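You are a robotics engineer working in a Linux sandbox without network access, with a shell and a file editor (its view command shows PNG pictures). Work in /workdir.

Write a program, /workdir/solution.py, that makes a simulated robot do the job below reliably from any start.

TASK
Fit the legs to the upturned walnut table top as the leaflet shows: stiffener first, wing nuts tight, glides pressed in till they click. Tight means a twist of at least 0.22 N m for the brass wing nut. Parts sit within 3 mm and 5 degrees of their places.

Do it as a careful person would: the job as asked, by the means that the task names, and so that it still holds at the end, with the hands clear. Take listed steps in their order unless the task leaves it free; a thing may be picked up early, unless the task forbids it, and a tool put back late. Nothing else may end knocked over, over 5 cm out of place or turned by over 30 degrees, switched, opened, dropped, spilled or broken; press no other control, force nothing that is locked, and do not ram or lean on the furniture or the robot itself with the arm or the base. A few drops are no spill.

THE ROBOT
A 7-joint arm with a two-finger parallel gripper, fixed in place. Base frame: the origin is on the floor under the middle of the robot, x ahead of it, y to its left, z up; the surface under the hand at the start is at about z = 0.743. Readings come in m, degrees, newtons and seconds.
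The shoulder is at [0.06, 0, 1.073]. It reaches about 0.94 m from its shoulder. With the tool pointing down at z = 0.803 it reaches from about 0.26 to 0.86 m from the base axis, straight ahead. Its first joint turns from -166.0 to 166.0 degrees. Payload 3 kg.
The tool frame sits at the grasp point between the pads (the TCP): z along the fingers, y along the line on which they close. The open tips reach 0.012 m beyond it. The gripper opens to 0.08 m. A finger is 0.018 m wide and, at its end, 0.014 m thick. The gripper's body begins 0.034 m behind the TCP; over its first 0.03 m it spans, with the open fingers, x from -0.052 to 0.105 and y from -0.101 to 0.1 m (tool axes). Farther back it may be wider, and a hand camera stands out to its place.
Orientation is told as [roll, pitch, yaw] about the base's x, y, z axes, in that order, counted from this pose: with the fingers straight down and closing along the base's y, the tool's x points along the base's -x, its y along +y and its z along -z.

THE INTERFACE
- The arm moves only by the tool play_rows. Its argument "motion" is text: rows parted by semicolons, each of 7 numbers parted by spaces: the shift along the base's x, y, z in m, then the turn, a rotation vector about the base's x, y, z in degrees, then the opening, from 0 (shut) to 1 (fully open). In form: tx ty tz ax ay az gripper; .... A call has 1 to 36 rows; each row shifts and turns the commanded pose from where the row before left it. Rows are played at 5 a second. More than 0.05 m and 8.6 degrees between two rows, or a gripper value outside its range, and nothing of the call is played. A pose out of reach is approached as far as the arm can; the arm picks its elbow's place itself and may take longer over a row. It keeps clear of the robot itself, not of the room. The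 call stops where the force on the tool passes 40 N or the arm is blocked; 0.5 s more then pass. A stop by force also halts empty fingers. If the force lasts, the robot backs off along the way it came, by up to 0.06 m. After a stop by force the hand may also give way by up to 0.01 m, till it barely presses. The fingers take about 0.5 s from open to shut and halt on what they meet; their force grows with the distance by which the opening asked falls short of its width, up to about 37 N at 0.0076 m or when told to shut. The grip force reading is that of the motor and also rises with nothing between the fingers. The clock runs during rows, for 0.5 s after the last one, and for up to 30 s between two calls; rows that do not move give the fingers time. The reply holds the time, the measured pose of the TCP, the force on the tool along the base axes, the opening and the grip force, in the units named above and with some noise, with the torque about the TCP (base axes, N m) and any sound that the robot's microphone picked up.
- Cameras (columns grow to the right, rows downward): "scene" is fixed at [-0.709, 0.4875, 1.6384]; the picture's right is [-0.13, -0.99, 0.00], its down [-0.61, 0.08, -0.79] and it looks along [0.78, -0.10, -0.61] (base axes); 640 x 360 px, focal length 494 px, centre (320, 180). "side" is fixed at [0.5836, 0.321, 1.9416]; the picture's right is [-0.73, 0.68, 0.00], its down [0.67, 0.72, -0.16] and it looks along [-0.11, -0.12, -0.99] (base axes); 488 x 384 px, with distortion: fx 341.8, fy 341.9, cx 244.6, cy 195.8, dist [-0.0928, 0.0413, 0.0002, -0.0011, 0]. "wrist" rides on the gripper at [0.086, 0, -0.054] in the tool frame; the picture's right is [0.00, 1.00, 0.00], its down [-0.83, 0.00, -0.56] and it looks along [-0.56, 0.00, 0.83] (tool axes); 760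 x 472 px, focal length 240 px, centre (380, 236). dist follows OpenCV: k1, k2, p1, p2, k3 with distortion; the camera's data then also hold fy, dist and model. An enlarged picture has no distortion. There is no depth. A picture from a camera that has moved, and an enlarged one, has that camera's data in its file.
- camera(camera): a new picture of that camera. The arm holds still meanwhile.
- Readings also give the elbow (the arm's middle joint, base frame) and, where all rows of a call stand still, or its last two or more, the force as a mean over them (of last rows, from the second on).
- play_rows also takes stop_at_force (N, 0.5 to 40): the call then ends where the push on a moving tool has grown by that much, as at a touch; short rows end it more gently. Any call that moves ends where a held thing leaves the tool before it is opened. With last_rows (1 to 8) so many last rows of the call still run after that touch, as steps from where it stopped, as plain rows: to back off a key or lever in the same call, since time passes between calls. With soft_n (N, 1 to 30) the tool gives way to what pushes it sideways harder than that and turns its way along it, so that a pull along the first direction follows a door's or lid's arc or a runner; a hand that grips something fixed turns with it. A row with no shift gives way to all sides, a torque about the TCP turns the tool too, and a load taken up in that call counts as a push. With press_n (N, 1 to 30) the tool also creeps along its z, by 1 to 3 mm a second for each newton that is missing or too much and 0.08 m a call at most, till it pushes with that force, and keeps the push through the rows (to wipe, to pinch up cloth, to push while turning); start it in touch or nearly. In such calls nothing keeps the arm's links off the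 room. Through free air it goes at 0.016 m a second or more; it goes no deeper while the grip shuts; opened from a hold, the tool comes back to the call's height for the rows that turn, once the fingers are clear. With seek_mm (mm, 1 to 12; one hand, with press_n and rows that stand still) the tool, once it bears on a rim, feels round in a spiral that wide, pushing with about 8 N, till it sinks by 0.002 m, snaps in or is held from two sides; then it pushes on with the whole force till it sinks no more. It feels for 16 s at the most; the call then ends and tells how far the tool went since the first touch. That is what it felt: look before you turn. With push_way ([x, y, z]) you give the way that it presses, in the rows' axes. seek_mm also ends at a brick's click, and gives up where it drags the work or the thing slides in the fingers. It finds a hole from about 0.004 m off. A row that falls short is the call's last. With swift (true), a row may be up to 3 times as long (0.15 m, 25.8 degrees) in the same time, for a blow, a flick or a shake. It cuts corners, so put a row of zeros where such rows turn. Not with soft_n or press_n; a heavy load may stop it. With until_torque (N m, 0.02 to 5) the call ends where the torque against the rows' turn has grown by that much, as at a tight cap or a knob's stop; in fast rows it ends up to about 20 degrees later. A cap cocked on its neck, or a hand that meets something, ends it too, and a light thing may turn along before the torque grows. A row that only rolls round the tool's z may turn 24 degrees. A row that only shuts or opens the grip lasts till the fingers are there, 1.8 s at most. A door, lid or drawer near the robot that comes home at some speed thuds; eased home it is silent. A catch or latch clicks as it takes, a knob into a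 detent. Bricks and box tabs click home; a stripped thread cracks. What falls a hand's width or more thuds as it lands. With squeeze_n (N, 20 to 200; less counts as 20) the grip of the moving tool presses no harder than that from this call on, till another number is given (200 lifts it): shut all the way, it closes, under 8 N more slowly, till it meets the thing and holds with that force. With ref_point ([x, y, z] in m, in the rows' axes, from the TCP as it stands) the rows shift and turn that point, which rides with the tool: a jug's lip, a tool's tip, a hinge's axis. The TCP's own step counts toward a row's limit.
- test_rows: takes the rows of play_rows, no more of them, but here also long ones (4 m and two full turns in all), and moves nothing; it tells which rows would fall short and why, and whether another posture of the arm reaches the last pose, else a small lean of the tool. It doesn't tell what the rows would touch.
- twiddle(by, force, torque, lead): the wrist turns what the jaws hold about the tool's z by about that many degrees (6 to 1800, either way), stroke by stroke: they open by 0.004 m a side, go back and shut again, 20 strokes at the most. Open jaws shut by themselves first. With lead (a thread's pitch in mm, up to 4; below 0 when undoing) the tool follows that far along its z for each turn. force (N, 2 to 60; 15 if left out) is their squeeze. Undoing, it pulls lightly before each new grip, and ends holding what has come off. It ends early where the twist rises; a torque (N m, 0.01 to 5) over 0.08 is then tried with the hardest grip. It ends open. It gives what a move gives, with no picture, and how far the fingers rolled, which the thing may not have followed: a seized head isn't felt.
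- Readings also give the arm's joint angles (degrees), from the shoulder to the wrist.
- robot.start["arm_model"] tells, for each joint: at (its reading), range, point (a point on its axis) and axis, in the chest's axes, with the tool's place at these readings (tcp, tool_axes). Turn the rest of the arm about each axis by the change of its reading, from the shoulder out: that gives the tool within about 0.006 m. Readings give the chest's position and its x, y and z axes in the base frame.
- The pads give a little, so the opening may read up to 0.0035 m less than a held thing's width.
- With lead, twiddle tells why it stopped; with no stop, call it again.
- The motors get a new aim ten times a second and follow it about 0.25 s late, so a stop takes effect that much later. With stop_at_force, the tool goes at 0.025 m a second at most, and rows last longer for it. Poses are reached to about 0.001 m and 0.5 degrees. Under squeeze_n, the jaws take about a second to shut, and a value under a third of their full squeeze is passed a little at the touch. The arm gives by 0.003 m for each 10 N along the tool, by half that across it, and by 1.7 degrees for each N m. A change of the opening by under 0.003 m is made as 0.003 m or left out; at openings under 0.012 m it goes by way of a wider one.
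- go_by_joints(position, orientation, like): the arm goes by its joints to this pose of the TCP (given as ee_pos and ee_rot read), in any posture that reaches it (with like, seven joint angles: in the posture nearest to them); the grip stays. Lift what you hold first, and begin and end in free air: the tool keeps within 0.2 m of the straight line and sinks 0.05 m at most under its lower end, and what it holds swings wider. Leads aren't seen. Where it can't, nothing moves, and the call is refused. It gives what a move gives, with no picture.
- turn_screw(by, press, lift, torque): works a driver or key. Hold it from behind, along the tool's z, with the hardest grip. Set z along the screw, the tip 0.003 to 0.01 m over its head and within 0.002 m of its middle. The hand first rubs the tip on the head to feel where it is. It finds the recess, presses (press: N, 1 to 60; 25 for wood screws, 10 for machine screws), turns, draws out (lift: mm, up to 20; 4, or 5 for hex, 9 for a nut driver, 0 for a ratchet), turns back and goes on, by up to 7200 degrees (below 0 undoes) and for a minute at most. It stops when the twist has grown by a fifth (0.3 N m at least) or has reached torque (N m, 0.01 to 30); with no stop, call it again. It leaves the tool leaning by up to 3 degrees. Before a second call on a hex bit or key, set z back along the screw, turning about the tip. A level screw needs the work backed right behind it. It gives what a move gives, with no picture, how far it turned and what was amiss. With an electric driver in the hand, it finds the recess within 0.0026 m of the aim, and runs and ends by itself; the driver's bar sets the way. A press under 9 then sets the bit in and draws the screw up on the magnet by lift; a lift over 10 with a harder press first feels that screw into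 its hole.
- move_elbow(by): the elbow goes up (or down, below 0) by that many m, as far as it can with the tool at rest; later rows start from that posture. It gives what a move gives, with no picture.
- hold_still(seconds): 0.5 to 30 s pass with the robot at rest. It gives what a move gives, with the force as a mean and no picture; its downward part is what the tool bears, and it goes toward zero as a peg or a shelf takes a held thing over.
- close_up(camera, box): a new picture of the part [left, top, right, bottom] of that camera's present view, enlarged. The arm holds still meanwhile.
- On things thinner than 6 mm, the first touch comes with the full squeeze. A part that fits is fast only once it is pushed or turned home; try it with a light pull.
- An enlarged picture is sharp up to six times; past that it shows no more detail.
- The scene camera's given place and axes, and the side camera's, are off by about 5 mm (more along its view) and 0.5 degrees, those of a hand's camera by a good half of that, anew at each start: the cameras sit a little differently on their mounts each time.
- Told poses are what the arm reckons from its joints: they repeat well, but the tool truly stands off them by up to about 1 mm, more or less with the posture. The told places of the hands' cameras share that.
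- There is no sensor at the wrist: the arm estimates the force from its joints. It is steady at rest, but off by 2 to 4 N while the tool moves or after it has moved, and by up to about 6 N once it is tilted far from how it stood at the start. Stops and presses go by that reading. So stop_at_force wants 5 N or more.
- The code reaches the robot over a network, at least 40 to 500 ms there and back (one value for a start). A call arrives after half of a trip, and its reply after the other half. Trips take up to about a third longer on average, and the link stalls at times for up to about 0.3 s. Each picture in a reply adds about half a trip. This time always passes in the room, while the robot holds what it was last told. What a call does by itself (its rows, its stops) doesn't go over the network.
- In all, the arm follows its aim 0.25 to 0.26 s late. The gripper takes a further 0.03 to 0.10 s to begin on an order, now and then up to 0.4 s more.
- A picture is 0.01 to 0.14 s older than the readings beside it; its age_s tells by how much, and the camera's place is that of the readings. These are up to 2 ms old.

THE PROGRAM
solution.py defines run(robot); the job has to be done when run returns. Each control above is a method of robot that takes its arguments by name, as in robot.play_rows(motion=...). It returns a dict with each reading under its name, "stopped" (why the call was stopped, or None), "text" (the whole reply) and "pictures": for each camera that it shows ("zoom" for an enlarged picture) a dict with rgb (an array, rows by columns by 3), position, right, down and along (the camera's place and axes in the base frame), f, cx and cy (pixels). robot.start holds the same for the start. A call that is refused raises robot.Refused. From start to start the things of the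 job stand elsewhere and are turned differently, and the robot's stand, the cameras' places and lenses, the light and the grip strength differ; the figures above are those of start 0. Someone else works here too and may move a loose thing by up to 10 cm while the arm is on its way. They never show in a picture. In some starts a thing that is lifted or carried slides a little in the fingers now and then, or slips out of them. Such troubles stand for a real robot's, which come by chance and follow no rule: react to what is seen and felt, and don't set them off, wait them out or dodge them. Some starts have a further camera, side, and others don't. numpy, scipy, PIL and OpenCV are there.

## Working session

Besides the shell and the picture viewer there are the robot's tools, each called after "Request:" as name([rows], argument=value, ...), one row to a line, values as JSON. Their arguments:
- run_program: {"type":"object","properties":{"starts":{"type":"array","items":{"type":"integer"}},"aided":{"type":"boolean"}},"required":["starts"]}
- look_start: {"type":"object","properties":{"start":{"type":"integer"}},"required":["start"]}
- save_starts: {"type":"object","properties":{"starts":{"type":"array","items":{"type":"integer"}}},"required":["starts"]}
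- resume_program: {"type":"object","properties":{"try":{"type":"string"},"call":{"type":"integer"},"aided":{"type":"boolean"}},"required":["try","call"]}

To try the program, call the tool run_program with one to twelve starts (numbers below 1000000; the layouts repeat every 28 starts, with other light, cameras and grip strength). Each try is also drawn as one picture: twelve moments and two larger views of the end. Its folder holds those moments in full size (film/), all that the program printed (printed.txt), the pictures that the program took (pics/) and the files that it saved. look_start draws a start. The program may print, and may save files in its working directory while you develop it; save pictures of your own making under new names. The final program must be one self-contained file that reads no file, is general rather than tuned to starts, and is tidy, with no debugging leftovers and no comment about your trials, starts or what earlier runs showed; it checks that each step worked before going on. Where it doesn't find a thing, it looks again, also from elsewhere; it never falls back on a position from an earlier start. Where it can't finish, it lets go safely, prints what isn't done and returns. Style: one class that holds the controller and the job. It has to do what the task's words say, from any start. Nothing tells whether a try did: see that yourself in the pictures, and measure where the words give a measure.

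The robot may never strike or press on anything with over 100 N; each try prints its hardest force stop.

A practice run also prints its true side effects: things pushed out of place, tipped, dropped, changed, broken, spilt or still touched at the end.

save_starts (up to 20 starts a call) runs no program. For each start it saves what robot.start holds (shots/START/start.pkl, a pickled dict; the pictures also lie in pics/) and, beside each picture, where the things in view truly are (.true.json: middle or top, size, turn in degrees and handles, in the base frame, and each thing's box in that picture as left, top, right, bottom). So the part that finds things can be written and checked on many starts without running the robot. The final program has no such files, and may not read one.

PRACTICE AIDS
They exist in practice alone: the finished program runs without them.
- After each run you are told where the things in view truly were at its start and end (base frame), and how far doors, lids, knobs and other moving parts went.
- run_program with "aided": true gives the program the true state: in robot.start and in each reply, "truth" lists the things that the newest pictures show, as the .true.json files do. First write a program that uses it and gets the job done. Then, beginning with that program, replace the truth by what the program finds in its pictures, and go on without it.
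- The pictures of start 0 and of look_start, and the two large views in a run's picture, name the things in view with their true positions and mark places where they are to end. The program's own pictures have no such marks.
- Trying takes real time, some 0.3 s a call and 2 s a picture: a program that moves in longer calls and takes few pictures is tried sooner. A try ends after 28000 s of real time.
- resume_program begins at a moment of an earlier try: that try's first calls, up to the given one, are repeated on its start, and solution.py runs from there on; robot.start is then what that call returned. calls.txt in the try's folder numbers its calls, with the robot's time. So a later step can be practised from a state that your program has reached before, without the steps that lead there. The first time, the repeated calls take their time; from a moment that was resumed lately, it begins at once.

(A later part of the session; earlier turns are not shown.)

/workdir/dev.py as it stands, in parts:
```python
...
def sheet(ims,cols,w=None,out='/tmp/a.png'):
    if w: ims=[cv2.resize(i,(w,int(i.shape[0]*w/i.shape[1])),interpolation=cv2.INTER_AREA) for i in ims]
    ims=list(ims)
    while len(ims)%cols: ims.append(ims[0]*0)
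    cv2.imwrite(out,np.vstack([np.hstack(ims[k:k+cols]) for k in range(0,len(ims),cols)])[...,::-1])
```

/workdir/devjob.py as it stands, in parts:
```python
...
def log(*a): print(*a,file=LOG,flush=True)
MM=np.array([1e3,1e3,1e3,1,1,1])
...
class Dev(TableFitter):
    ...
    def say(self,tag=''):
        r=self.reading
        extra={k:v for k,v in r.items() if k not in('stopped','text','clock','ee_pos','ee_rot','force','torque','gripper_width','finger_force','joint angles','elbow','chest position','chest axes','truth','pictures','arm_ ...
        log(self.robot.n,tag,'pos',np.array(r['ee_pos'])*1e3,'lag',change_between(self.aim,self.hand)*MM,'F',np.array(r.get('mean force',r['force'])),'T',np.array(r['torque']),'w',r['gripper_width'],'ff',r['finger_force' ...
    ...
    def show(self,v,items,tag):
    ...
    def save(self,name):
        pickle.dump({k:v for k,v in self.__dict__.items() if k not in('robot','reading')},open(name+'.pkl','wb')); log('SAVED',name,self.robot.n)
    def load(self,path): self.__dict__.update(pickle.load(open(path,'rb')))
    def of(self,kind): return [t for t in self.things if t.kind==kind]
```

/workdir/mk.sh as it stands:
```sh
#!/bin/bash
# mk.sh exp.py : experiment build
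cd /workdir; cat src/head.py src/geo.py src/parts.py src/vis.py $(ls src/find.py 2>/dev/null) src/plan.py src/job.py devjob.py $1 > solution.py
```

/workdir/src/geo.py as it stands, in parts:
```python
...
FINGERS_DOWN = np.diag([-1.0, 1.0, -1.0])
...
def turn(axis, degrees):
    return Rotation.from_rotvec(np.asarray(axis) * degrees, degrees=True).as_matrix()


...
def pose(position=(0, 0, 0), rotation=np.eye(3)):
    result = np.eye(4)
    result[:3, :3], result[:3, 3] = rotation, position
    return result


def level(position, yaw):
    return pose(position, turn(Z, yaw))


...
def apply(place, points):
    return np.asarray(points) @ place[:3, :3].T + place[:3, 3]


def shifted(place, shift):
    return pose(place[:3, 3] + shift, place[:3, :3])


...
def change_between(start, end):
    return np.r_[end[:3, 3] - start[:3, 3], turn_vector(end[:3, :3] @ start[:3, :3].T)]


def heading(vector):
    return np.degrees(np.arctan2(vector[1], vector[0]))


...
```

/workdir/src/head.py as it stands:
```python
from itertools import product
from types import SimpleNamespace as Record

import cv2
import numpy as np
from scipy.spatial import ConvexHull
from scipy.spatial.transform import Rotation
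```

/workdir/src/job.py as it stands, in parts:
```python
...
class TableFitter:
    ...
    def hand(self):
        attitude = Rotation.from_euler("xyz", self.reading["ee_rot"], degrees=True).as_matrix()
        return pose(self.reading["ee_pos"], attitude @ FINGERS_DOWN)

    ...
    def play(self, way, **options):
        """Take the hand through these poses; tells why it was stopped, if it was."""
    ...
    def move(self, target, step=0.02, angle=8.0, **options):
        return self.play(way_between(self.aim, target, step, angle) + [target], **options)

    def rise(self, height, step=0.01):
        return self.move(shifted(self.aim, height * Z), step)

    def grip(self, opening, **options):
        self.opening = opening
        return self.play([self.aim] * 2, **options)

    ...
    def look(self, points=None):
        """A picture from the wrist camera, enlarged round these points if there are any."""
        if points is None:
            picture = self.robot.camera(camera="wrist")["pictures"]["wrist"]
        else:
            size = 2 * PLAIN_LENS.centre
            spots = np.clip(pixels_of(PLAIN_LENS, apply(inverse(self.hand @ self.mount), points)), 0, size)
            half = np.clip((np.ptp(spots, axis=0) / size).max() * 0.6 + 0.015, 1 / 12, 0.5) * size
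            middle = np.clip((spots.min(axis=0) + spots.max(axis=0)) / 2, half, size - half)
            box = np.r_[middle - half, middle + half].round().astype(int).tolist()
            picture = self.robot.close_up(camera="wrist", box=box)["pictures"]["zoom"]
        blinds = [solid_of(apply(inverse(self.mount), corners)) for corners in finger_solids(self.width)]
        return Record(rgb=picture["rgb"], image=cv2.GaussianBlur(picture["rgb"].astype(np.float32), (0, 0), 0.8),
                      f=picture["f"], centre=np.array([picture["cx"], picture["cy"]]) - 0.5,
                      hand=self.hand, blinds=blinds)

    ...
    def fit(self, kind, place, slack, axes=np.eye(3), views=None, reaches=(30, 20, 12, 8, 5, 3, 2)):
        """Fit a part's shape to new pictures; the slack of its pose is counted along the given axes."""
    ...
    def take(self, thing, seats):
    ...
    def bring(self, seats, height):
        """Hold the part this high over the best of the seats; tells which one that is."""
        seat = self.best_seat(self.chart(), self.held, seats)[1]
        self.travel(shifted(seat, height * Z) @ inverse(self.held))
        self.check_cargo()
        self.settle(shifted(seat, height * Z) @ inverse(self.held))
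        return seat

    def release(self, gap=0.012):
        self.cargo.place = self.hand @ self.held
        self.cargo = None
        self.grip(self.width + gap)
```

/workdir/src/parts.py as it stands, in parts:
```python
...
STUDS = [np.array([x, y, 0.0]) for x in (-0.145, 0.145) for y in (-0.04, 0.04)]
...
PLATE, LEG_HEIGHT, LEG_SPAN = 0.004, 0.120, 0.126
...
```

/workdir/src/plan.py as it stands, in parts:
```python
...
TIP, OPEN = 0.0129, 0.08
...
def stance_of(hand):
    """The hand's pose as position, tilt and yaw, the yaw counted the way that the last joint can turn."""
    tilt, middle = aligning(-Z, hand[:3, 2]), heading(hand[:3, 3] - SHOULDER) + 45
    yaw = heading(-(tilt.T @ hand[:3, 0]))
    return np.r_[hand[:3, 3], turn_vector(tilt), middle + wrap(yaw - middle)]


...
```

```bash
cd /workdir/runs/015_start2; cut -c1-200 log.txt | tr -s ' '
```

```text
open [0.05 0.05 0.01 0.02 0.04 0.01]
stroke 0 d -3.332555467708886 shut [0.02 0.02 0.03 0.01 0.04 0.04] 0.0147 psi -140.2 z 7.17 sup 0.76
452 yaw 36.0 cmd 36.0 T 0.04 [0.01 0.03 0.08] w 0.0147 psi -146.3 z 7.19 sup 0.79 F [-1.4, 1.3, -0.2] []
457 yaw 29.9 cmd 30.0 T 0.08 [0.06 0.08 0.09] w 0.0147 psi -152.0 z 7.07 sup 0.83 F [-1.0, 1.2, -1.7] []
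462 yaw 24.0 cmd 24.0 T 0.09 [0.08 0.08 0.1 ] w 0.0147 psi -157.7 z 7.09 sup 0.72 F [0.1, 1.2, 0.0] []
467 yaw 17.9 cmd 18.0 T 0.05 [0.06 0.05 0.05] w 0.0147 psi -163.8 z 7.05 sup 0.78 F [-0.3, 1.6, -0.8] []
472 yaw 12.1 cmd 12.0 T -0.01 [ 0. -0.02 -0.02] w 0.0147 psi -170.3 z 7.02 sup 0.79 F [0.8, 1.9, -0.6] []
477 yaw 5.8 cmd 6.0 T -0.01 [-0.03 -0.01 0.01] w 0.0147 psi -176.0 z 6.92 sup 0.72 F [-0.8, -0.2, -0.8] []
482 yaw -0.0 cmd 0.0 T -0.04 [-0.05 -0.04 -0.03] w 0.0147 psi 178.4 z 6.89 sup 0.70 F [-0.5, 0.4, -1.1] []
487 yaw -5.9 cmd -6.0 T -0.05 [-0.05 -0.04 -0.05] w 0.0147 psi 172.4 z 6.88 sup 0.72 F [-0.4, 0.8, 0.7] []
492 yaw -11.9 cmd -12.0 T 0.01 [0.02 0.01 0.01] w 0.0147 psi 166.8 z 6.90 sup 0.68 F [0.2, 1.8, -1.1] []
497 yaw -18.1 cmd -18.0 T 0.03 [0.03 0.04 0.03] w 0.0147 psi 160.0 z 6.88 sup 0.67 F [-0.2, 1.8, -0.8] []
502 yaw -24.2 cmd -24.0 T 0.10 [0.09 0.1 0.1 ] w 0.0147 psi 153.7 z 6.84 sup 0.69 F [-0.4, 1.5, -0.9] []
507 yaw -30.0 cmd -30.0 T 0.11 [0.11 0.1 0.11] w 0.0147 psi 148.3 z 6.78 sup 0.71 F [-1.4, 1.0, -0.6] []
512 yaw -35.9 cmd -36.0 T 0.03 [0.03 0.03 0.03] w 0.0147 psi 142.4 z 6.75 sup 0.69 F [-0.3, 1.4, -1.0] []
517 yaw -41.9 cmd -42.0 T 0.01 [0.01 0.02 0.01] w 0.0147 psi 136.3 z 6.76 sup 0.68 F [-1.3, 0.8, -0.8] []
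released psi 136.2 z 6.79 sup 0.79
open [0.02 0.02 0.06 0.04 0.02 0.05]
stroke 1 d -85.80862996381185 shut [0.08 0.04 0.06 0.04 0.04 0.03] 0.0375 psi 136.0 z 6.72 sup 0.74
539 yaw 36.0 cmd 36.0 T 0.08 [0.07 0.07 0.09] w 0.0375 psi 129.9 z 6.67 sup 0.77 F [-0.6, 1.2, -0.9] []
544 yaw 30.0 cmd 30.0 T 0.02 [0.01 0. 0.04] w 0.0375 psi 123.9 z 6.72 sup 0.75 F [0.2, 2.3, -1.5] []
549 yaw 24.2 cmd 24.0 T 0.13 [0.14 0.14 0.11] w 0.0375 psi 118.3 z 6.66 sup 0.71 F [0.0, 1.6, -0.8] []
554 yaw 17.9 cmd 18.0 T -0.08 [-0.07 -0.08 -0.08] w 0.0375 psi 111.8 z 6.66 sup 0.72 F [-0.3, 0.8, -0.8] []
559 yaw 11.7 cmd 12.0 T -0.03 [-0.02 -0.03 -0.04] w 0.0375 psi 105.4 z 6.77 sup 0.74 F [-0.6, 1.4, -0.3] []
564 yaw 6.0 cmd 6.0 T 0.04 [0.05 0.04 0.04] w 0.0375 psi 100.0 z 6.51 sup 0.76 F [-1.0, 0.7, -1.2] []
569 yaw -0.2 cmd 0.0 T 0.11 [0.12 0.1 0.11] w 0.0375 psi 94.1 z 6.46 sup 0.74 F [-1.1, 1.0, -1.1] []
574 yaw -6.1 cmd -6.0 T 0.09 [0.11 0.09 0.07] w 0.0375 psi 88.2 z 6.47 sup 0.77 F [-0.8, 2.0, -0.5] []
579 yaw -12.2 cmd -12.0 T 0.02 [0.02 0.04 0.01] w 0.0375 psi 82.2 z 6.51 sup 0.76 F [-0.6, 2.4, -0.9] []
584 yaw -18.1 cmd -18.0 T 0.11 [0.06 0.12 0.14] w 0.0375 psi 76.4 z 6.42 sup 0.77 F [-0.4, 1.6, -0.6] []
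589 yaw -24.1 cmd -24.0 T 0.11 [0.08 0.11 0.13] w 0.0375 psi 70.4 z 6.45 sup 0.75 F [-0.5, 1.0, -1.0] []
594 yaw -30.3 cmd -30.0 T 0.12 [0.12 0.11 0.13] w 0.0375 psi 64.1 z 6.44 sup 0.73 F [0.0, 1.2, -1.0] []
599 yaw -36.0 cmd -36.0 T 0.01 [0.01 0.01 0. ] w 0.0375 psi 58.3 z 6.44 sup 0.73 F [0.4, 1.9, -0.6] []
604 yaw -41.9 cmd -42.0 T 0.03 [0.02 0.03 0.04] w 0.0375 psi 52.3 z 6.32 sup 0.76 F [0.2, 1.4, -1.3] []
released psi 52.6 z 6.37 sup 0.81
open [0.06 0.05 0.05 0.04 0.03 0.02]
stroke 2 d 10.64340365059428 shut [0.04 0.01 0. 0.03 0.01 0. ] 0.0145 psi 52.8 z 6.55 sup 0.71
626 yaw 36.0 cmd 36.0 T 0.06 [0.07 0.04 0.07] w 0.014 psi 53.2 z 6.44 sup 0.73 F [0.4, 1.6, -1.6] []
631 yaw 30.0 cmd 30.0 T 0.03 [0. 0.07 0.02] w 0.014 psi 50.7 z 6.40 sup 0.68 F [0.0, 0.8, -1.3] []
636 yaw 24.0 cmd 24.0 T 0.06 [0.08 0.06 0.05] w 0.014 psi 45.4 z 6.44 sup 0.73 F [0.2, 2.3, -0.8] []
641 yaw 18.0 cmd 18.0 T 0.13 [0.14 0.12 0.14] w 0.014 psi 40.5 z 6.44 sup 0.76 F [-1.3, 1.3, -0.1] []
646 yaw 12.0 cmd 12.0 T 0.18 [0.17 0.2 0.17] w 0.014 psi 35.7 z 6.35 sup 0.77 F [-0.3, 0.7, -1.6] []
651 yaw 6.0 cmd 6.0 T 0.16 [0.17 0.19 0.12] w 0.014 psi 31.2 z 6.41 sup 0.72 F [0.7, 1.3, -0.5] []
656 yaw -0.1 cmd 0.0 T 0.16 [0.16 0.22 0.1 ] w 0.014 psi 27.0 z 6.43 sup 0.67 F [-0.7, 0.4, -0.2] []
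661 yaw -5.8 cmd -6.0 T 0.22 [0.26 0.19 0.22] w 0.0143 psi 23.1 z 6.41 sup 0.67 F [0.1, 1.7, -1.5] []
666 yaw -11.8 cmd -12.0 T 0.30 [0.36 0.27 0.26] w 0.0143 psi 17.6 z 6.37 sup 0.64 F [-0.1, 2.1, -0.8] []
671 yaw -17.6 cmd -18.0 T 0.32 [0.37 0.26 0.34] w 0.0145 psi 12.2 z 6.24 sup 0.66 F [-0.9, 1.6, -0.2] []
676 yaw -23.4 cmd -24.0 T 0.37 [0.38 0.37 0.36] w 0.0145 psi 7.5 z 6.30 sup 0.72 F [0.5, 0.5, 0.1] []
681 yaw -29.3 cmd -30.0 T 0.51 [0.54 0.51 0.49] w 0.0147 psi 1.9 z 6.27 sup 0.71 F [-0.3, 2.1, 0.5] []
686 yaw -35.1 cmd -36.0 T 0.55 [0.6 0.56 0.49] w 0.015 psi -3.6 z 6.25 sup 0.69 F [1.5, 1.3, -0.6] []
691 yaw -41.1 cmd -42.0 T 0.61 [0.68 0.58 0.57] w 0.015 psi -7.8 z 6.21 sup 0.72 F [-1.7, 0.4, 0.8] []
released psi -8.8 z 6.29 sup 0.72
SAVED s9 693
```

```bash
cd /workdir
cat > /tmp/e7.py <<'EOF'
def run(robot):
    c=Dev(robot); c.load('/workdir/runs/014_start2/s8.pkl'); c.robot.n=604; c.aim=c.hand; c.opening=0.0
    stud=apply(c.top,STUDS[1]); psi,z=52.6,stud[2]+0.0064
    def at(y): return pose((stud[0],stud[1],z+0.004+TIP),turn(Z,y)@turn(Y,-10)@FINGERS_DOWN)
    def tq(n=3):
        v=[]
        for k in range(n): c.play([c.aim]); v.append(c.reading['torque'][2])
        return np.array(v)
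    def see():
        nonlocal psi
        p,sup=TableFitter.fit(c,'nut',level((stud[0],stud[1],z),psi),(0.0005,0.0005,0.001,0.5,0.5,8)); psi=heading(p[:3,0]); return 'psi %.1f sup %.2f'%(psi,sup)
    c.grip(0.052); y=-22; c.move(at(y),0.005); c.grip(0.0); log('shut',tq(),c.width,see())
    while y>-80:
        y-=5; s=c.play([at(y)]*2,stop_at_force=8); t=tq(2); psi-=4; r=see()
        log(c.robot.n,'yaw %.1f'%stance_of(c.hand)[6],'cmd',y,'T %.2f'%t.mean(),'w',c.width,r,'F',c.reading['force'])
        if s: break
    c.show(c.look(),[],'end')
    for nm in ('scene','side'): c.robot.camera(camera=nm)
    c.grip(0.052); log('released',see())
EOF
./mk.sh /tmp/e7.py
```

```text
(no output)
```

Request:
resume_program(try="015_start2", call=607)

```text
start 2: the program ran to its end; ended at 769 s after 60 calls; force stops 0; side effects: none; picture: runs/016_start2/film.png
truly, at the start (base frame, m): steel stiffener middle [0.576, -0.378, 0.747], turned 8.0 degrees; steel leg frame middle [0.491, 0.252, 0.8], turned -96.0 degrees; steel leg frame middle [0.452, -0.293, 0.8], turned -89.0 degrees; wide washer middle [0.41, 0.332, 0.767], turned -90.0 degrees; wide washer middle [0.47, 0.332, 0.767], turned -90.0 degrees; wide washer middle [0.53, 0.332, 0.767], turned -90.0 degrees; wide washer middle [0.59, 0.332, 0.767], turned -90.0 degrees; brass wing nut middle [0.466, -0.502, 0.75], turned -39.0 degrees; white glide middle [0.71, 0.395, 0.75], turned 121.0 degrees; brass wing nut middle [0.589, -0.48, 0.75], turned -17.0 degrees; white glide middle [0.321, 0.309, 0.75], turned 0.0 degrees; brass wing nut middle [0.615, -0.302, 0.75], turned 90.0 degrees; white glide middle [0.346, 0.368, 0.75], turned -92.0 degrees; brass wing nut middle [0.691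, -0.27, 0.75], turned 123.0 degrees; white glide middle [0.59, 0.471, 0.75], turned 146.0 degrees; walnut table top middle [0.5, -0.02, 0.766], turned -90.0 degrees
truly, at the end (base frame, m): steel stiffener middle [0.5, -0.021, 0.764], turned 90.0 degrees; steel leg frame middle [0.5, 0.125, 0.831], turned -90.0 degrees; steel leg frame middle [0.499, -0.165, 0.831], turned 90.0 degrees; wide washer middle [0.46, 0.125, 0.776], turned -150.0 degrees; wide washer middle [0.54, 0.125, 0.776], turned -60.0 degrees; wide washer middle [0.459, -0.165, 0.776], turned -60.0 degrees; wide washer middle [0.54, -0.164, 0.776], turned -75.0 degrees; brass wing nut middle [0.54, 0.125, 0.787], turned 13.0 degrees; white glide middle [0.71, 0.395, 0.75], turned 121.0 degrees; brass wing nut middle [0.589, -0.48, 0.75], turned -17.0 degrees; white glide middle [0.321, 0.309, 0.75], turned 0.0 degrees; brass wing nut middle [0.615, -0.302, 0.75], turned 90.0 degrees; white glide middle [0.346, 0.368, 0.75], turned -92.0 degrees; brass wing nut middle [0.691, -0.27, 0.75], turned 123.0 degrees; white glide middle [0.59, 0.471, 0.75], turned 146.0 degrees; walnut table top middle [0.5, -0.02, 0.766], turned -90.0 degrees
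```

```bash
cd /workdir/runs/016_start2; cut -c1-200 log.txt | tr -s ' '; sed -n 602,610p calls.txt
```

```text
shut [0.08 0.12 0.11] 0.0367 psi 52.4 sup 0.77
615 yaw -27.1 cmd -27 T 0.07 w 0.0367 psi 46.9 sup 0.74 F [-0.3, 2.4, -1.0]
619 yaw -32.0 cmd -32 T 0.10 w 0.0367 psi 41.9 sup 0.73 F [-0.5, 1.4, -0.2]
623 yaw -36.9 cmd -37 T 0.06 w 0.0367 psi 37.3 sup 0.74 F [-0.3, 1.6, -1.2]
627 yaw -42.0 cmd -42 T 0.08 w 0.0367 psi 32.5 sup 0.76 F [-0.6, 1.1, -0.3]
631 yaw -47.0 cmd -47 T 0.24 w 0.0367 psi 27.3 sup 0.75 F [0.8, 1.7, -1.2]
635 yaw -51.9 cmd -52 T 0.27 w 0.0367 psi 22.6 sup 0.74 F [0.5, 2.5, -1.2]
639 yaw -56.7 cmd -57 T 0.33 w 0.0367 psi 17.9 sup 0.75 F [0.7, 0.5, -0.2]
643 yaw -61.9 cmd -62 T 0.38 w 0.0367 psi 13.4 sup 0.74 F [-2.6, 1.5, 0.4]
647 yaw -66.8 cmd -67 T 0.39 w 0.037 psi 11.3 sup 0.66 F [1.3, 1.6, 0.4]
651 yaw -71.9 cmd -72 T 0.28 w 0.0372 psi 12.3 sup 0.65 F [-0.2, 2.6, 0.2]
655 yaw -74.2 cmd -77 T 1.64 w 0.0375 psi 12.6 sup 0.63 F [-5.4, 6.2, -0.3]
656 STOP pos [538.6 130.1 794.6] lag [0. 0. 0. 0. 0. 0.] F [0.3 2.4 0. ] T [0.11 0.12 0.29] w 0.0375 ff 31.8 stopped in row 2: the force on the tool changed by as much as was asked; the commanded pose
659 yaw -77.8 cmd -82 T 0.21 w 0.0375 psi 12.8 sup 0.72 F [2.5, 2.3, -0.1]
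released psi 13.1 sup 0.72
602 721.4 s play_rows
603 722.2 s play_rows
604 722.3 s close_up
605 723.6 s play_rows
606 723.7 s close_up
607 725.8 s play_rows
608 726.9 s play_rows
609 729.7 s play_rows
610 730.9 s play_rows
```

```bash
cd /workdir
cat > /tmp/e8.py <<'EOF'
def run(robot):
    c=Dev(robot); c.load('/workdir/runs/014_start2/s8.pkl'); c.robot.n=667; c.aim=c.hand; c.opening=0.052
    stud=apply(c.top,STUDS[1]); psi,z=13.1,stud[2]+0.0064
    def at(y): return pose((stud[0],stud[1],z+0.004+TIP),turn(Z,y)@turn(Y,-10)@FINGERS_DOWN)
    def tq(n=3):
        v=[]
        for k in range(n): c.play([c.aim]); v.append(c.reading['torque'][2])
        return np.array(v)
    def see():
        nonlocal psi
        p,sup=TableFitter.fit(c,'nut',level((stud[0],stud[1],z),psi),(0.0005,0.0005,0.001,0.5,0.5,12)); psi=heading(p[:3,0]); return 'psi %.1f sup %.2f'%(psi,sup)
    for y0 in (-30,-40,-48):
        c.grip(0.052); y=y0; c.move(at(y),0.005); log('open',tq()); c.grip(0.0); log('shut',y0,tq(),c.width,see())
    c.grip(0.052); y=-25; c.move(at(y),0.005); c.grip(0.0)
    while y>-65:
        y-=5; s=c.play([at(y)]*2); t=tq(2); psi-=3; r=see()
        log(c.robot.n,'yaw %.1f'%stance_of(c.hand)[6],'cmd',y,'T %.2f'%t.mean(),'w',c.width,r,'F',c.reading['force'],[k for k in c.reading if 'sound' in k or 'hear' in k])
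    c.grip(0.052); log('released',see()); c.move(at(0)); 
    c.cargo=None
    g=sorted(c.of('glide'),key=lambda t:np.linalg.norm(t.place[:2,3]))
    for k,(x,y) in enumerate(((-0.145,-LEG_SPAN),(-0.145,LEG_SPAN))):
        fr=min(c.of('frame'),key=lambda t:np.linalg.norm(t.place[:3,3]-apply(c.top,(x,0,0))))
        hole_=min([apply(fr.place,(0,s*LEG_SPAN,LEG_HEIGHT)) for s in(-1,1)],key=lambda p:np.linalg.norm(p-apply(c.top,(x,y,0))))
        seats=[level(hole_,a) for a in range(0,360,15)]
        c.take(g[k+1],seats); c.say('held')
        seat=c.bring(seats,0.004); c.save('g%d'%k)
        for j in range(20 if k==0 else 8):
            c.play([shifted(c.aim,-Z*0.001)]*3); c.say('%.1f'%(1000*change_between(seat,c.hand@c.held)[2]))
        c.release(); c.rise(0.01)
        g[k+1].place,_=c.fit('glide',g[k+1].place,(0.001,0.001,0.003,3,3,0)); log('glide z',change_between(seat,g[k+1].place)*MM)
    c.rise(0.02); c.grip(0.0); c.move(shifted(pose(hole_,c.aim[:3,:3]),Z*(0.021+TIP)),0.005)
    for j in range(20):
        c.play([shifted(c.aim,-Z*0.001)]*3); c.say('%.1f'%(1000*(c.hand[2,3]-TIP-0.021-hole_[2])))
        if c.reading['force'][2]>30: break
    c.rise(0.03); c.grip(0.05); p,_=c.fit('glide',level(hole_-Z*0.01,0),(0.001,0.001,0.003,3,3,0))
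EOF
./mk.sh /tmp/e8.py
```

```text
(no output)
```

Request:
resume_program(try="016_start2", call=667)

```text
start 2: the program ran to its end; ended at 949 s after 157 calls; force stops 0; side effects: none; picture: runs/017_start2/film.png
truly, at the start (base frame, m): steel stiffener middle [0.576, -0.378, 0.747], turned 8.0 degrees; steel leg frame middle [0.491, 0.252, 0.8], turned -96.0 degrees; steel leg frame middle [0.452, -0.293, 0.8], turned -89.0 degrees; wide washer middle [0.41, 0.332, 0.767], turned -90.0 degrees; wide washer middle [0.47, 0.332, 0.767], turned -90.0 degrees; wide washer middle [0.53, 0.332, 0.767], turned -90.0 degrees; wide washer middle [0.59, 0.332, 0.767], turned -90.0 degrees; brass wing nut middle [0.466, -0.502, 0.75], turned -39.0 degrees; white glide middle [0.71, 0.395, 0.75], turned 121.0 degrees; brass wing nut middle [0.589, -0.48, 0.75], turned -17.0 degrees; white glide middle [0.321, 0.309, 0.75], turned 0.0 degrees; brass wing nut middle [0.615, -0.302, 0.75], turned 90.0 degrees; white glide middle [0.346, 0.368, 0.75], turned -92.0 degrees; brass wing nut middle [0.691, -0.27, 0.75], turned 123.0 degrees; white glide middle [0.59, 0.471, 0.75], turned 146.0 degrees; walnut table top middle [0.5, -0.02, 0.766], turned -90.0 degrees
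truly, at the end (base frame, m): steel stiffener middle [0.499, -0.021, 0.764], turned 90.0 degrees; steel leg frame middle [0.5, 0.124, 0.831], turned -90.0 degrees; steel leg frame middle [0.499, -0.165, 0.831], turned 90.0 degrees; wide washer middle [0.459, 0.125, 0.776], turned -150.0 degrees; wide washer middle [0.539, 0.125, 0.776], turned -60.0 degrees; wide washer middle [0.459, -0.166, 0.776], turned -60.0 degrees; wide washer middle [0.54, -0.165, 0.776], turned -75.0 degrees; brass wing nut middle [0.539, 0.125, 0.787], turned -26.0 degrees; white glide middle [0.71, 0.395, 0.75], turned 121.0 degrees; brass wing nut middle [0.589, -0.48, 0.75], turned -17.0 degrees; white glide middle [0.321, 0.309, 0.75], turned 0.0 degrees; brass wing nut middle [0.615, -0.302, 0.75], turned 90.0 degrees; white glide middle [0.374, 0.124, 0.892], turned -61.0 degrees; brass wing nut middle [0.691, -0.27, 0.75], turned 123.0 degrees; white glide middle [0.626, 0.125, 0.892], turned 149.0 degrees; leaflet middle [0.827, 0.007, 0.873], turned -105.0 degrees
```

```bash
cd /workdir/runs/017_start2; sed -E 's/pos \[[^]]*\] lag \[[^]]*\]//; s/ T \[[^]]*\]//' log.txt | cut -c1-200 | tr -s ' '
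```

```text
open [0.05 0.05 0.06]
shut -30 [0.73 0.67 0.67] 0.015 psi 13.4 sup 0.45
open [0.04 0.03 0.01]
shut -40 [0.72 0.71 0.71] 0.0175 psi 11.7 sup 0.27
open [0.05 0.07 0.04]
shut -48 [1.05 1.05 0.98] 0.0195 psi 8.2 sup 0.28
704 yaw -29.8 cmd -30 T 0.10 w 0.014 psi 7.4 sup 0.29 F [1.1, 1.7, -1.6] []
708 yaw -34.5 cmd -35 T 0.46 w 0.0143 psi 7.1 sup 0.23 F [-4.5, 0.2, -0.9] []
712 yaw -39.1 cmd -40 T 0.73 w 0.015 psi 7.0 sup 0.29 F [-0.8, 2.6, -0.6] []
716 yaw -43.6 cmd -45 T 0.80 w 0.0155 psi 3.1 sup 0.29 F [-2.1, 2.5, -0.1] []
720 yaw -48.8 cmd -50 T 0.81 w 0.0158 psi -0.8 sup 0.26 F [-1.5, 3.8, 0.5] []
724 yaw -53.4 cmd -55 T 0.93 w 0.0165 psi -5.0 sup 0.31 F [-0.6, 4.1, -1.3] []
728 yaw -58.5 cmd -60 T 1.08 w 0.017 psi -8.3 sup 0.27 F [-0.8, -1.2, -1.6] []
732 yaw -63.1 cmd -65 T 1.15 w 0.0175 psi -12.4 sup 0.29 F [-1.1, -0.2, -0.5] []
released psi -11.5 sup 0.20
737 fit glide [ 0.49 0.22 0.14 0. 0. -0. ] sup 0.95
743 fit glide held [ 0.21 -0.35 -0.43 0.11 0.1 -0. ] sup 0.73
743 held F [0.2 1. 0.1] w 0.0248 ff 32.2 
745 fit glide held [-0.24 -0.15 0.12 0.4 -0.12 -0. ] sup 0.86
SAVED g0 749
750 2.7 F [0.15 1.75 0.09] w 0.0248 ff 32.5 
751 1.9 F [-0.41 1.72 -0.24] w 0.0248 ff 31.7 
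752 0.9 F [-0.43 2.06 -0.8 ] w 0.0248 ff 31.4 
753 -0.0 F [ 0.31 2.43 -0.9 ] w 0.0248 ff 31.8 
754 -0.3 F [0.64 1.86 1.15] w 0.0248 ff 31.8 
755 -3.0 F [0.05 1.06 0.77] w 0.0248 ff 31.8 
756 -2.8 F [-0.23 1.54 0.05] w 0.0248 ff 32.3 
757 -4.3 F [ 0.95 2.11 -1.15] w 0.0248 ff 32.3 
758 -5.1 F [-0.54 0.97 -0.88] w 0.0248 ff 32.1 
759 -6.2 F [-0.24 1.26 -0.61] w 0.0248 ff 32.1 
760 -7.1 F [0.07 2.34 0.11] w 0.0248 ff 31.9 
761 -8.1 F [ 0.81 0.97 -0.85] w 0.0248 ff 32.0 
762 -8.3 F [-0.24 1.21 1.12] w 0.0248 ff 32.0 
763 -8.3 F [-1.23 1. 4.24] w 0.0248 ff 32.3 
764 -8.4 F [-2.28 0.67 6.96] w 0.0248 ff 31.8 
765 -8.5 F [-3.19 0.29 9.75] w 0.0248 ff 32.0 
766 -8.5 F [-4.1 -0.07 12.55] w 0.0248 ff 31.8 
767 -8.6 F [-4.76 -0.32 14.85] w 0.0248 ff 32.0 
768 -8.6 F [-4.82 -0.38 15. ] w 0.0248 ff 32.1 
769 -9.6 F [-3.87 -3.88 18.26] w 0.0248 ff 32.2 {'heard': 'snap'}
772 fit glide [-0.09 -0.15 0.17 -0.03 0.07 0. ] sup 0.75
glide z [-0.12 -0.7 -9.47 -0.02 0.05 -0.4 ]
774 fit glide [ 0.76 0.76 0.14 0. 0. -0. ] sup 0.79
782 fit glide held [ 0.27 0.21 -0.57 -0.47 0.03 0. ] sup 0.83
782 held F [-0.4 1.4 -0.8] w 0.0248 ff 31.8 
784 fit glide held [-0.12 0.12 0.09 -0.29 -0. 0. ] sup 0.91
SAVED g1 787
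788 3.0 F [-0.01 1.89 -0.34] w 0.0248 ff 32.4 
789 2.0 F [ 0.56 2.09 -0.91] w 0.0248 ff 32.1 
790 0.9 F [ 0.16 2. -0.59] w 0.0248 ff 31.8 
791 -0.1 F [-0.4 1.97 -0.7 ] w 0.0248 ff 32.0 
792 -0.9 F [-0.14 1.72 -0.85] w 0.0248 ff 31.8 
793 -2.2 F [-0.35 1.76 -0.44] w 0.0248 ff 31.6 
794 -3.0 F [-0.47 1.36 -1.1 ] w 0.0248 ff 32.1 
795 -3.9 F [-0.15 2.08 -0.07] w 0.0248 ff 32.1 
798 fit glide [ 0.01 -0.04 -2.5 -0.05 -0.17 0. ] sup 0.17
glide z [ 0.07 0.3 -6.44 -0.03 0.11 -0.1 ]
802 -0.8 F [-0.49 1.54 -1.81] w 0.0 ff 25.4 
803 -1.6 F [-0.99 1.6 -2.06] w 0.0 ff 25.6 
804 -2.5 F [-0.41 2.29 -1.16] w 0.0 ff 25.2 
805 -3.7 F [-0.29 1.9 -0.63] w 0.0 ff 25.4 
806 -4.7 F [ 0.26 2.47 -0.47] w 0.0 ff 25.4 
807 -5.7 F [ 0.3 2.12 -0.97] w 0.0 ff 25.4 
808 -6.8 F [ 0.14 2.02 -0.76] w 0.0 ff 24.7 
809 -7.7 F [-0.05 2.1 0.2 ] w 0.0 ff 25.0 
810 -8.7 F [-0.64 1.73 -0.78] w 0.0 ff 25.4 
811 -9.9 F [-0.57 1.89 0.26] w 0.0 ff 24.8 
812 -10.0 F [-0.65 1.87 2.21] w 0.0 ff 25.3 
813 -10.0 F [-1.36 1.73 4.58] w 0.0 ff 24.8 
814 -10.1 F [-2.14 1.61 6.62] w 0.0 ff 24.7 
815 -10.1 F [-2.58 0.6 8.52] w 0.0 ff 24.5 
816 -10.1 F [-3.39 0.44 10.65] w 0.0 ff 25.1 
817 -10.2 F [-4.22 0.22 12.71] w 0.0 ff 25.1 
818 -10.2 F [-4.96 0.05 14.7 ] w 0.0 ff 25.3 
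819 -10.3 F [-5.68 -0.07 16.7 ] w 0.0 ff 25.0 
820 -11.1 F [-6.47 -0.68 17.2 ] w 0.0 ff 24.9 {'heard': 'snap'}
821 -11.1 F [-6.9 -0.69 18.53] w 0.0 ff 24.9 
824 fit glide [-0.09 0.02 0.05 0. 0.04 0. ] sup 0.84
```

```bash
cd /workdir
python3 - <<'EOF'
exec(open('/workdir/dev.py').read())
ims=[]
for s in [0,1,3,4,6,7,8,11,29,31,34,37]:
    st=pickle.load(open(f'shots/{s}/start.pkl','rb'))
    a=st['pictures']['scene']['rgb']; b=cv2.resize(st['pictures']['wrist']['rgb'],(580,360),interpolation=cv2.INTER_AREA)
    im=np.hstack([a,b]).copy(); cv2.putText(im,str(s),(5,30),0,1,(255,255,0),2); ims.append(im)
sheet(ims,2,820)
for s in range(14):
  for d in (s,s+28):
    for f in glob.glob(f'shots/{d}/pics/*.true.json'):
        for t in json.load(open(f))['things']:
            if 'leaflet' in t['name'] or 'holder' in t['name']: print(d,{k:v for k,v in t.items() if k!='box'})
EOF
```

```text
29 {'name': 'fittings holder', 'centre': [0.133, 0.694, 0.753], 'size': [0.104, 0.24, 0.026], 'yaw': -44.0, 'tilt': 0, 'foot_top_z': [0.74, 0.766]}
29 {'name': 'fittings holder', 'centre': [0.133, 0.694, 0.753], 'size': [0.104, 0.24, 0.026], 'yaw': -44.0, 'tilt': 0, 'foot_top_z': [0.74, 0.766]}
29 {'name': 'fittings holder', 'centre': [0.133, 0.694, 0.753], 'size': [0.104, 0.24, 0.026], 'yaw': -44.0, 'tilt': 0, 'foot_top_z': [0.74, 0.766]}
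3 {'name': 'fittings holder', 'centre': [0.132, 0.561, 0.753], 'size': [0.104, 0.24, 0.026], 'yaw': -45.0, 'tilt': 0, 'foot_top_z': [0.74, 0.766]}
3 {'name': 'fittings holder', 'centre': [0.132, 0.561, 0.753], 'size': [0.104, 0.24, 0.026], 'yaw': -45.0, 'tilt': 0, 'foot_top_z': [0.74, 0.766]}
3 {'name': 'fittings holder', 'centre': [0.132, 0.561, 0.753], 'size': [0.104, 0.24, 0.026], 'yaw': -45.0, 'tilt': 0, 'foot_top_z': [0.74, 0.766]}
4 {'name': 'fittings holder', 'centre': [0.241, 0.679, 0.753], 'size': [0.104, 0.24, 0.026], 'yaw': -45.0, 'tilt': 0, 'foot_top_z': [0.74, 0.766]}
4 {'name': 'fittings holder', 'centre': [0.241, 0.679, 0.753], 'size': [0.104, 0.24, 0.026], 'yaw': -45.0, 'tilt': 0, 'foot_top_z': [0.74, 0.766]}
4 {'name': 'fittings holder', 'centre': [0.241, 0.679, 0.753], 'size': [0.104, 0.24, 0.026], 'yaw': -45.0, 'tilt': 0, 'foot_top_z': [0.74, 0.766]}
32 {'name': 'fittings holder', 'centre': [0.241, 0.679, 0.753], 'size': [0.104, 0.24, 0.026], 'yaw': -45.0, 'tilt': 0, 'foot_top_z': [0.74, 0.766]}
32 {'name': 'fittings holder', 'centre': [0.241, 0.679, 0.753], 'size': [0.104, 0.24, 0.026], 'yaw': -45.0, 'tilt': 0, 'foot_top_z': [0.74, 0.766]}
32 {'name': 'fittings holder', 'centre': [0.241, 0.679, 0.753], 'size': [0.104, 0.24, 0.026], 'yaw': -45.0, 'tilt': 0, 'foot_top_z': [0.74, 0.766]}
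6 {'name': 'fittings holder', 'centre': [0.17, 0.683, 0.753], 'size': [0.104, 0.24, 0.026], 'yaw': -45.0, 'tilt': 0, 'foot_top_z': [0.74, 0.766]}
6 {'name': 'fittings holder', 'centre': [0.17, 0.683, 0.753], 'size': [0.104, 0.24, 0.026], 'yaw': -45.0, 'tilt': 0, 'foot_top_z': [0.74, 0.766]}
6 {'name': 'fittings holder', 'centre': [0.17, 0.683, 0.753], 'size': [0.104, 0.24, 0.026], 'yaw': -45.0, 'tilt': 0, 'foot_top_z': [0.74, 0.766]}
34 {'name': 'fittings holder', 'centre': [0.17, 0.683, 0.753], 'size': [0.104, 0.24, 0.026], 'yaw': -45.0, 'tilt': 0, 'foot_top_z': [0.74, 0.766]}
34 {'name': 'fittings holder', 'centre': [0.17, 0.683, 0.753], 'size': [0.104, 0.24, 0.026], 'yaw': -45.0, 'tilt': 0, 'foot_top_z': [0.74, 0.766]}
34 {'name': 'fittings holder', 'centre': [0.17, 0.683, 0.753], 'size': [0.104, 0.24, 0.026], 'yaw': -45.0, 'tilt': 0, 'foot_top_z': [0.74, 0.766]}
7 {'name': 'fittings holder', 'centre': [0.116, 0.685, 0.753], 'size': [0.104, 0.24, 0.026], 'yaw': -45.0, 'tilt': 0, 'foot_top_z': [0.74, 0.766]}
7 {'name': 'fittings holder', 'centre': [0.116, 0.685, 0.753], 'size': [0.104, 0.24, 0.026], 'yaw': -45.0, 'tilt': 0, 'foot_top_z': [0.74, 0.766]}
7 {'name': 'fittings holder', 'centre': [0.116, 0.685, 0.753], 'size': [0.104, 0.24, 0.026], 'yaw': -45.0, 'tilt': 0, 'foot_top_z': [0.74, 0.766]}
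37 {'name': 'fittings holder', 'centre': [0.628, 0.432, 0.753], 'size': [0.104, 0.24, 0.026], 'yaw': -89.0, 'tilt': 0, 'foot_top_z': [0.74, 0.766]}
37 {'name': 'fittings holder', 'centre': [0.628, 0.432, 0.753], 'size': [0.104, 0.24, 0.026], 'yaw': -89.0, 'tilt': 0, 'foot_top_z': [0.74, 0.766]}
37 {'name': 'fittings holder', 'centre': [0.628, 0.432, 0.753], 'size': [0.104, 0.24, 0.026], 'yaw': -89.0, 'tilt': 0, 'foot_top_z': [0.74, 0.766]}
38 {'name': 'fittings holder', 'centre': [0.075, 0.644, 0.753], 'size': [0.104, 0.24, 0.026], 'yaw': -46.0, 'tilt': 0, 'foot_top_z': [0.74, 0.766]}
38 {'name': 'fittings holder', 'centre': [0.075, 0.644, 0.753], 'size': [0.104, 0.24, 0.026], 'yaw': -46.0, 'tilt': 0, 'foot_top_z': [0.74, 0.766]}
38 {'name': 'fittings holder', 'centre': [0.075, 0.644, 0.753], 'size': [0.104, 0.24, 0.026], 'yaw': -46.0, 'tilt': 0, 'foot_top_z': [0.74, 0.766]}
41 {'name': 'fittings holder', 'centre': [0.114, 0.608, 0.753], 'size': [0.104, 0.24, 0.026], 'yaw': -48.0, 'tilt': 0, 'foot_top_z': [0.74, 0.766]}
41 {'name': 'fittings holder', 'centre': [0.114, 0.608, 0.753], 'size': [0.104, 0.24, 0.026], 'yaw': -48.0, 'tilt': 0, 'foot_top_z': [0.74, 0.766]}
41 {'name': 'fittings holder', 'centre': [0.114, 0.608, 0.753], 'size': [0.104, 0.24, 0.026], 'yaw': -48.0, 'tilt': 0, 'foot_top_z': [0.74, 0.766]}
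```

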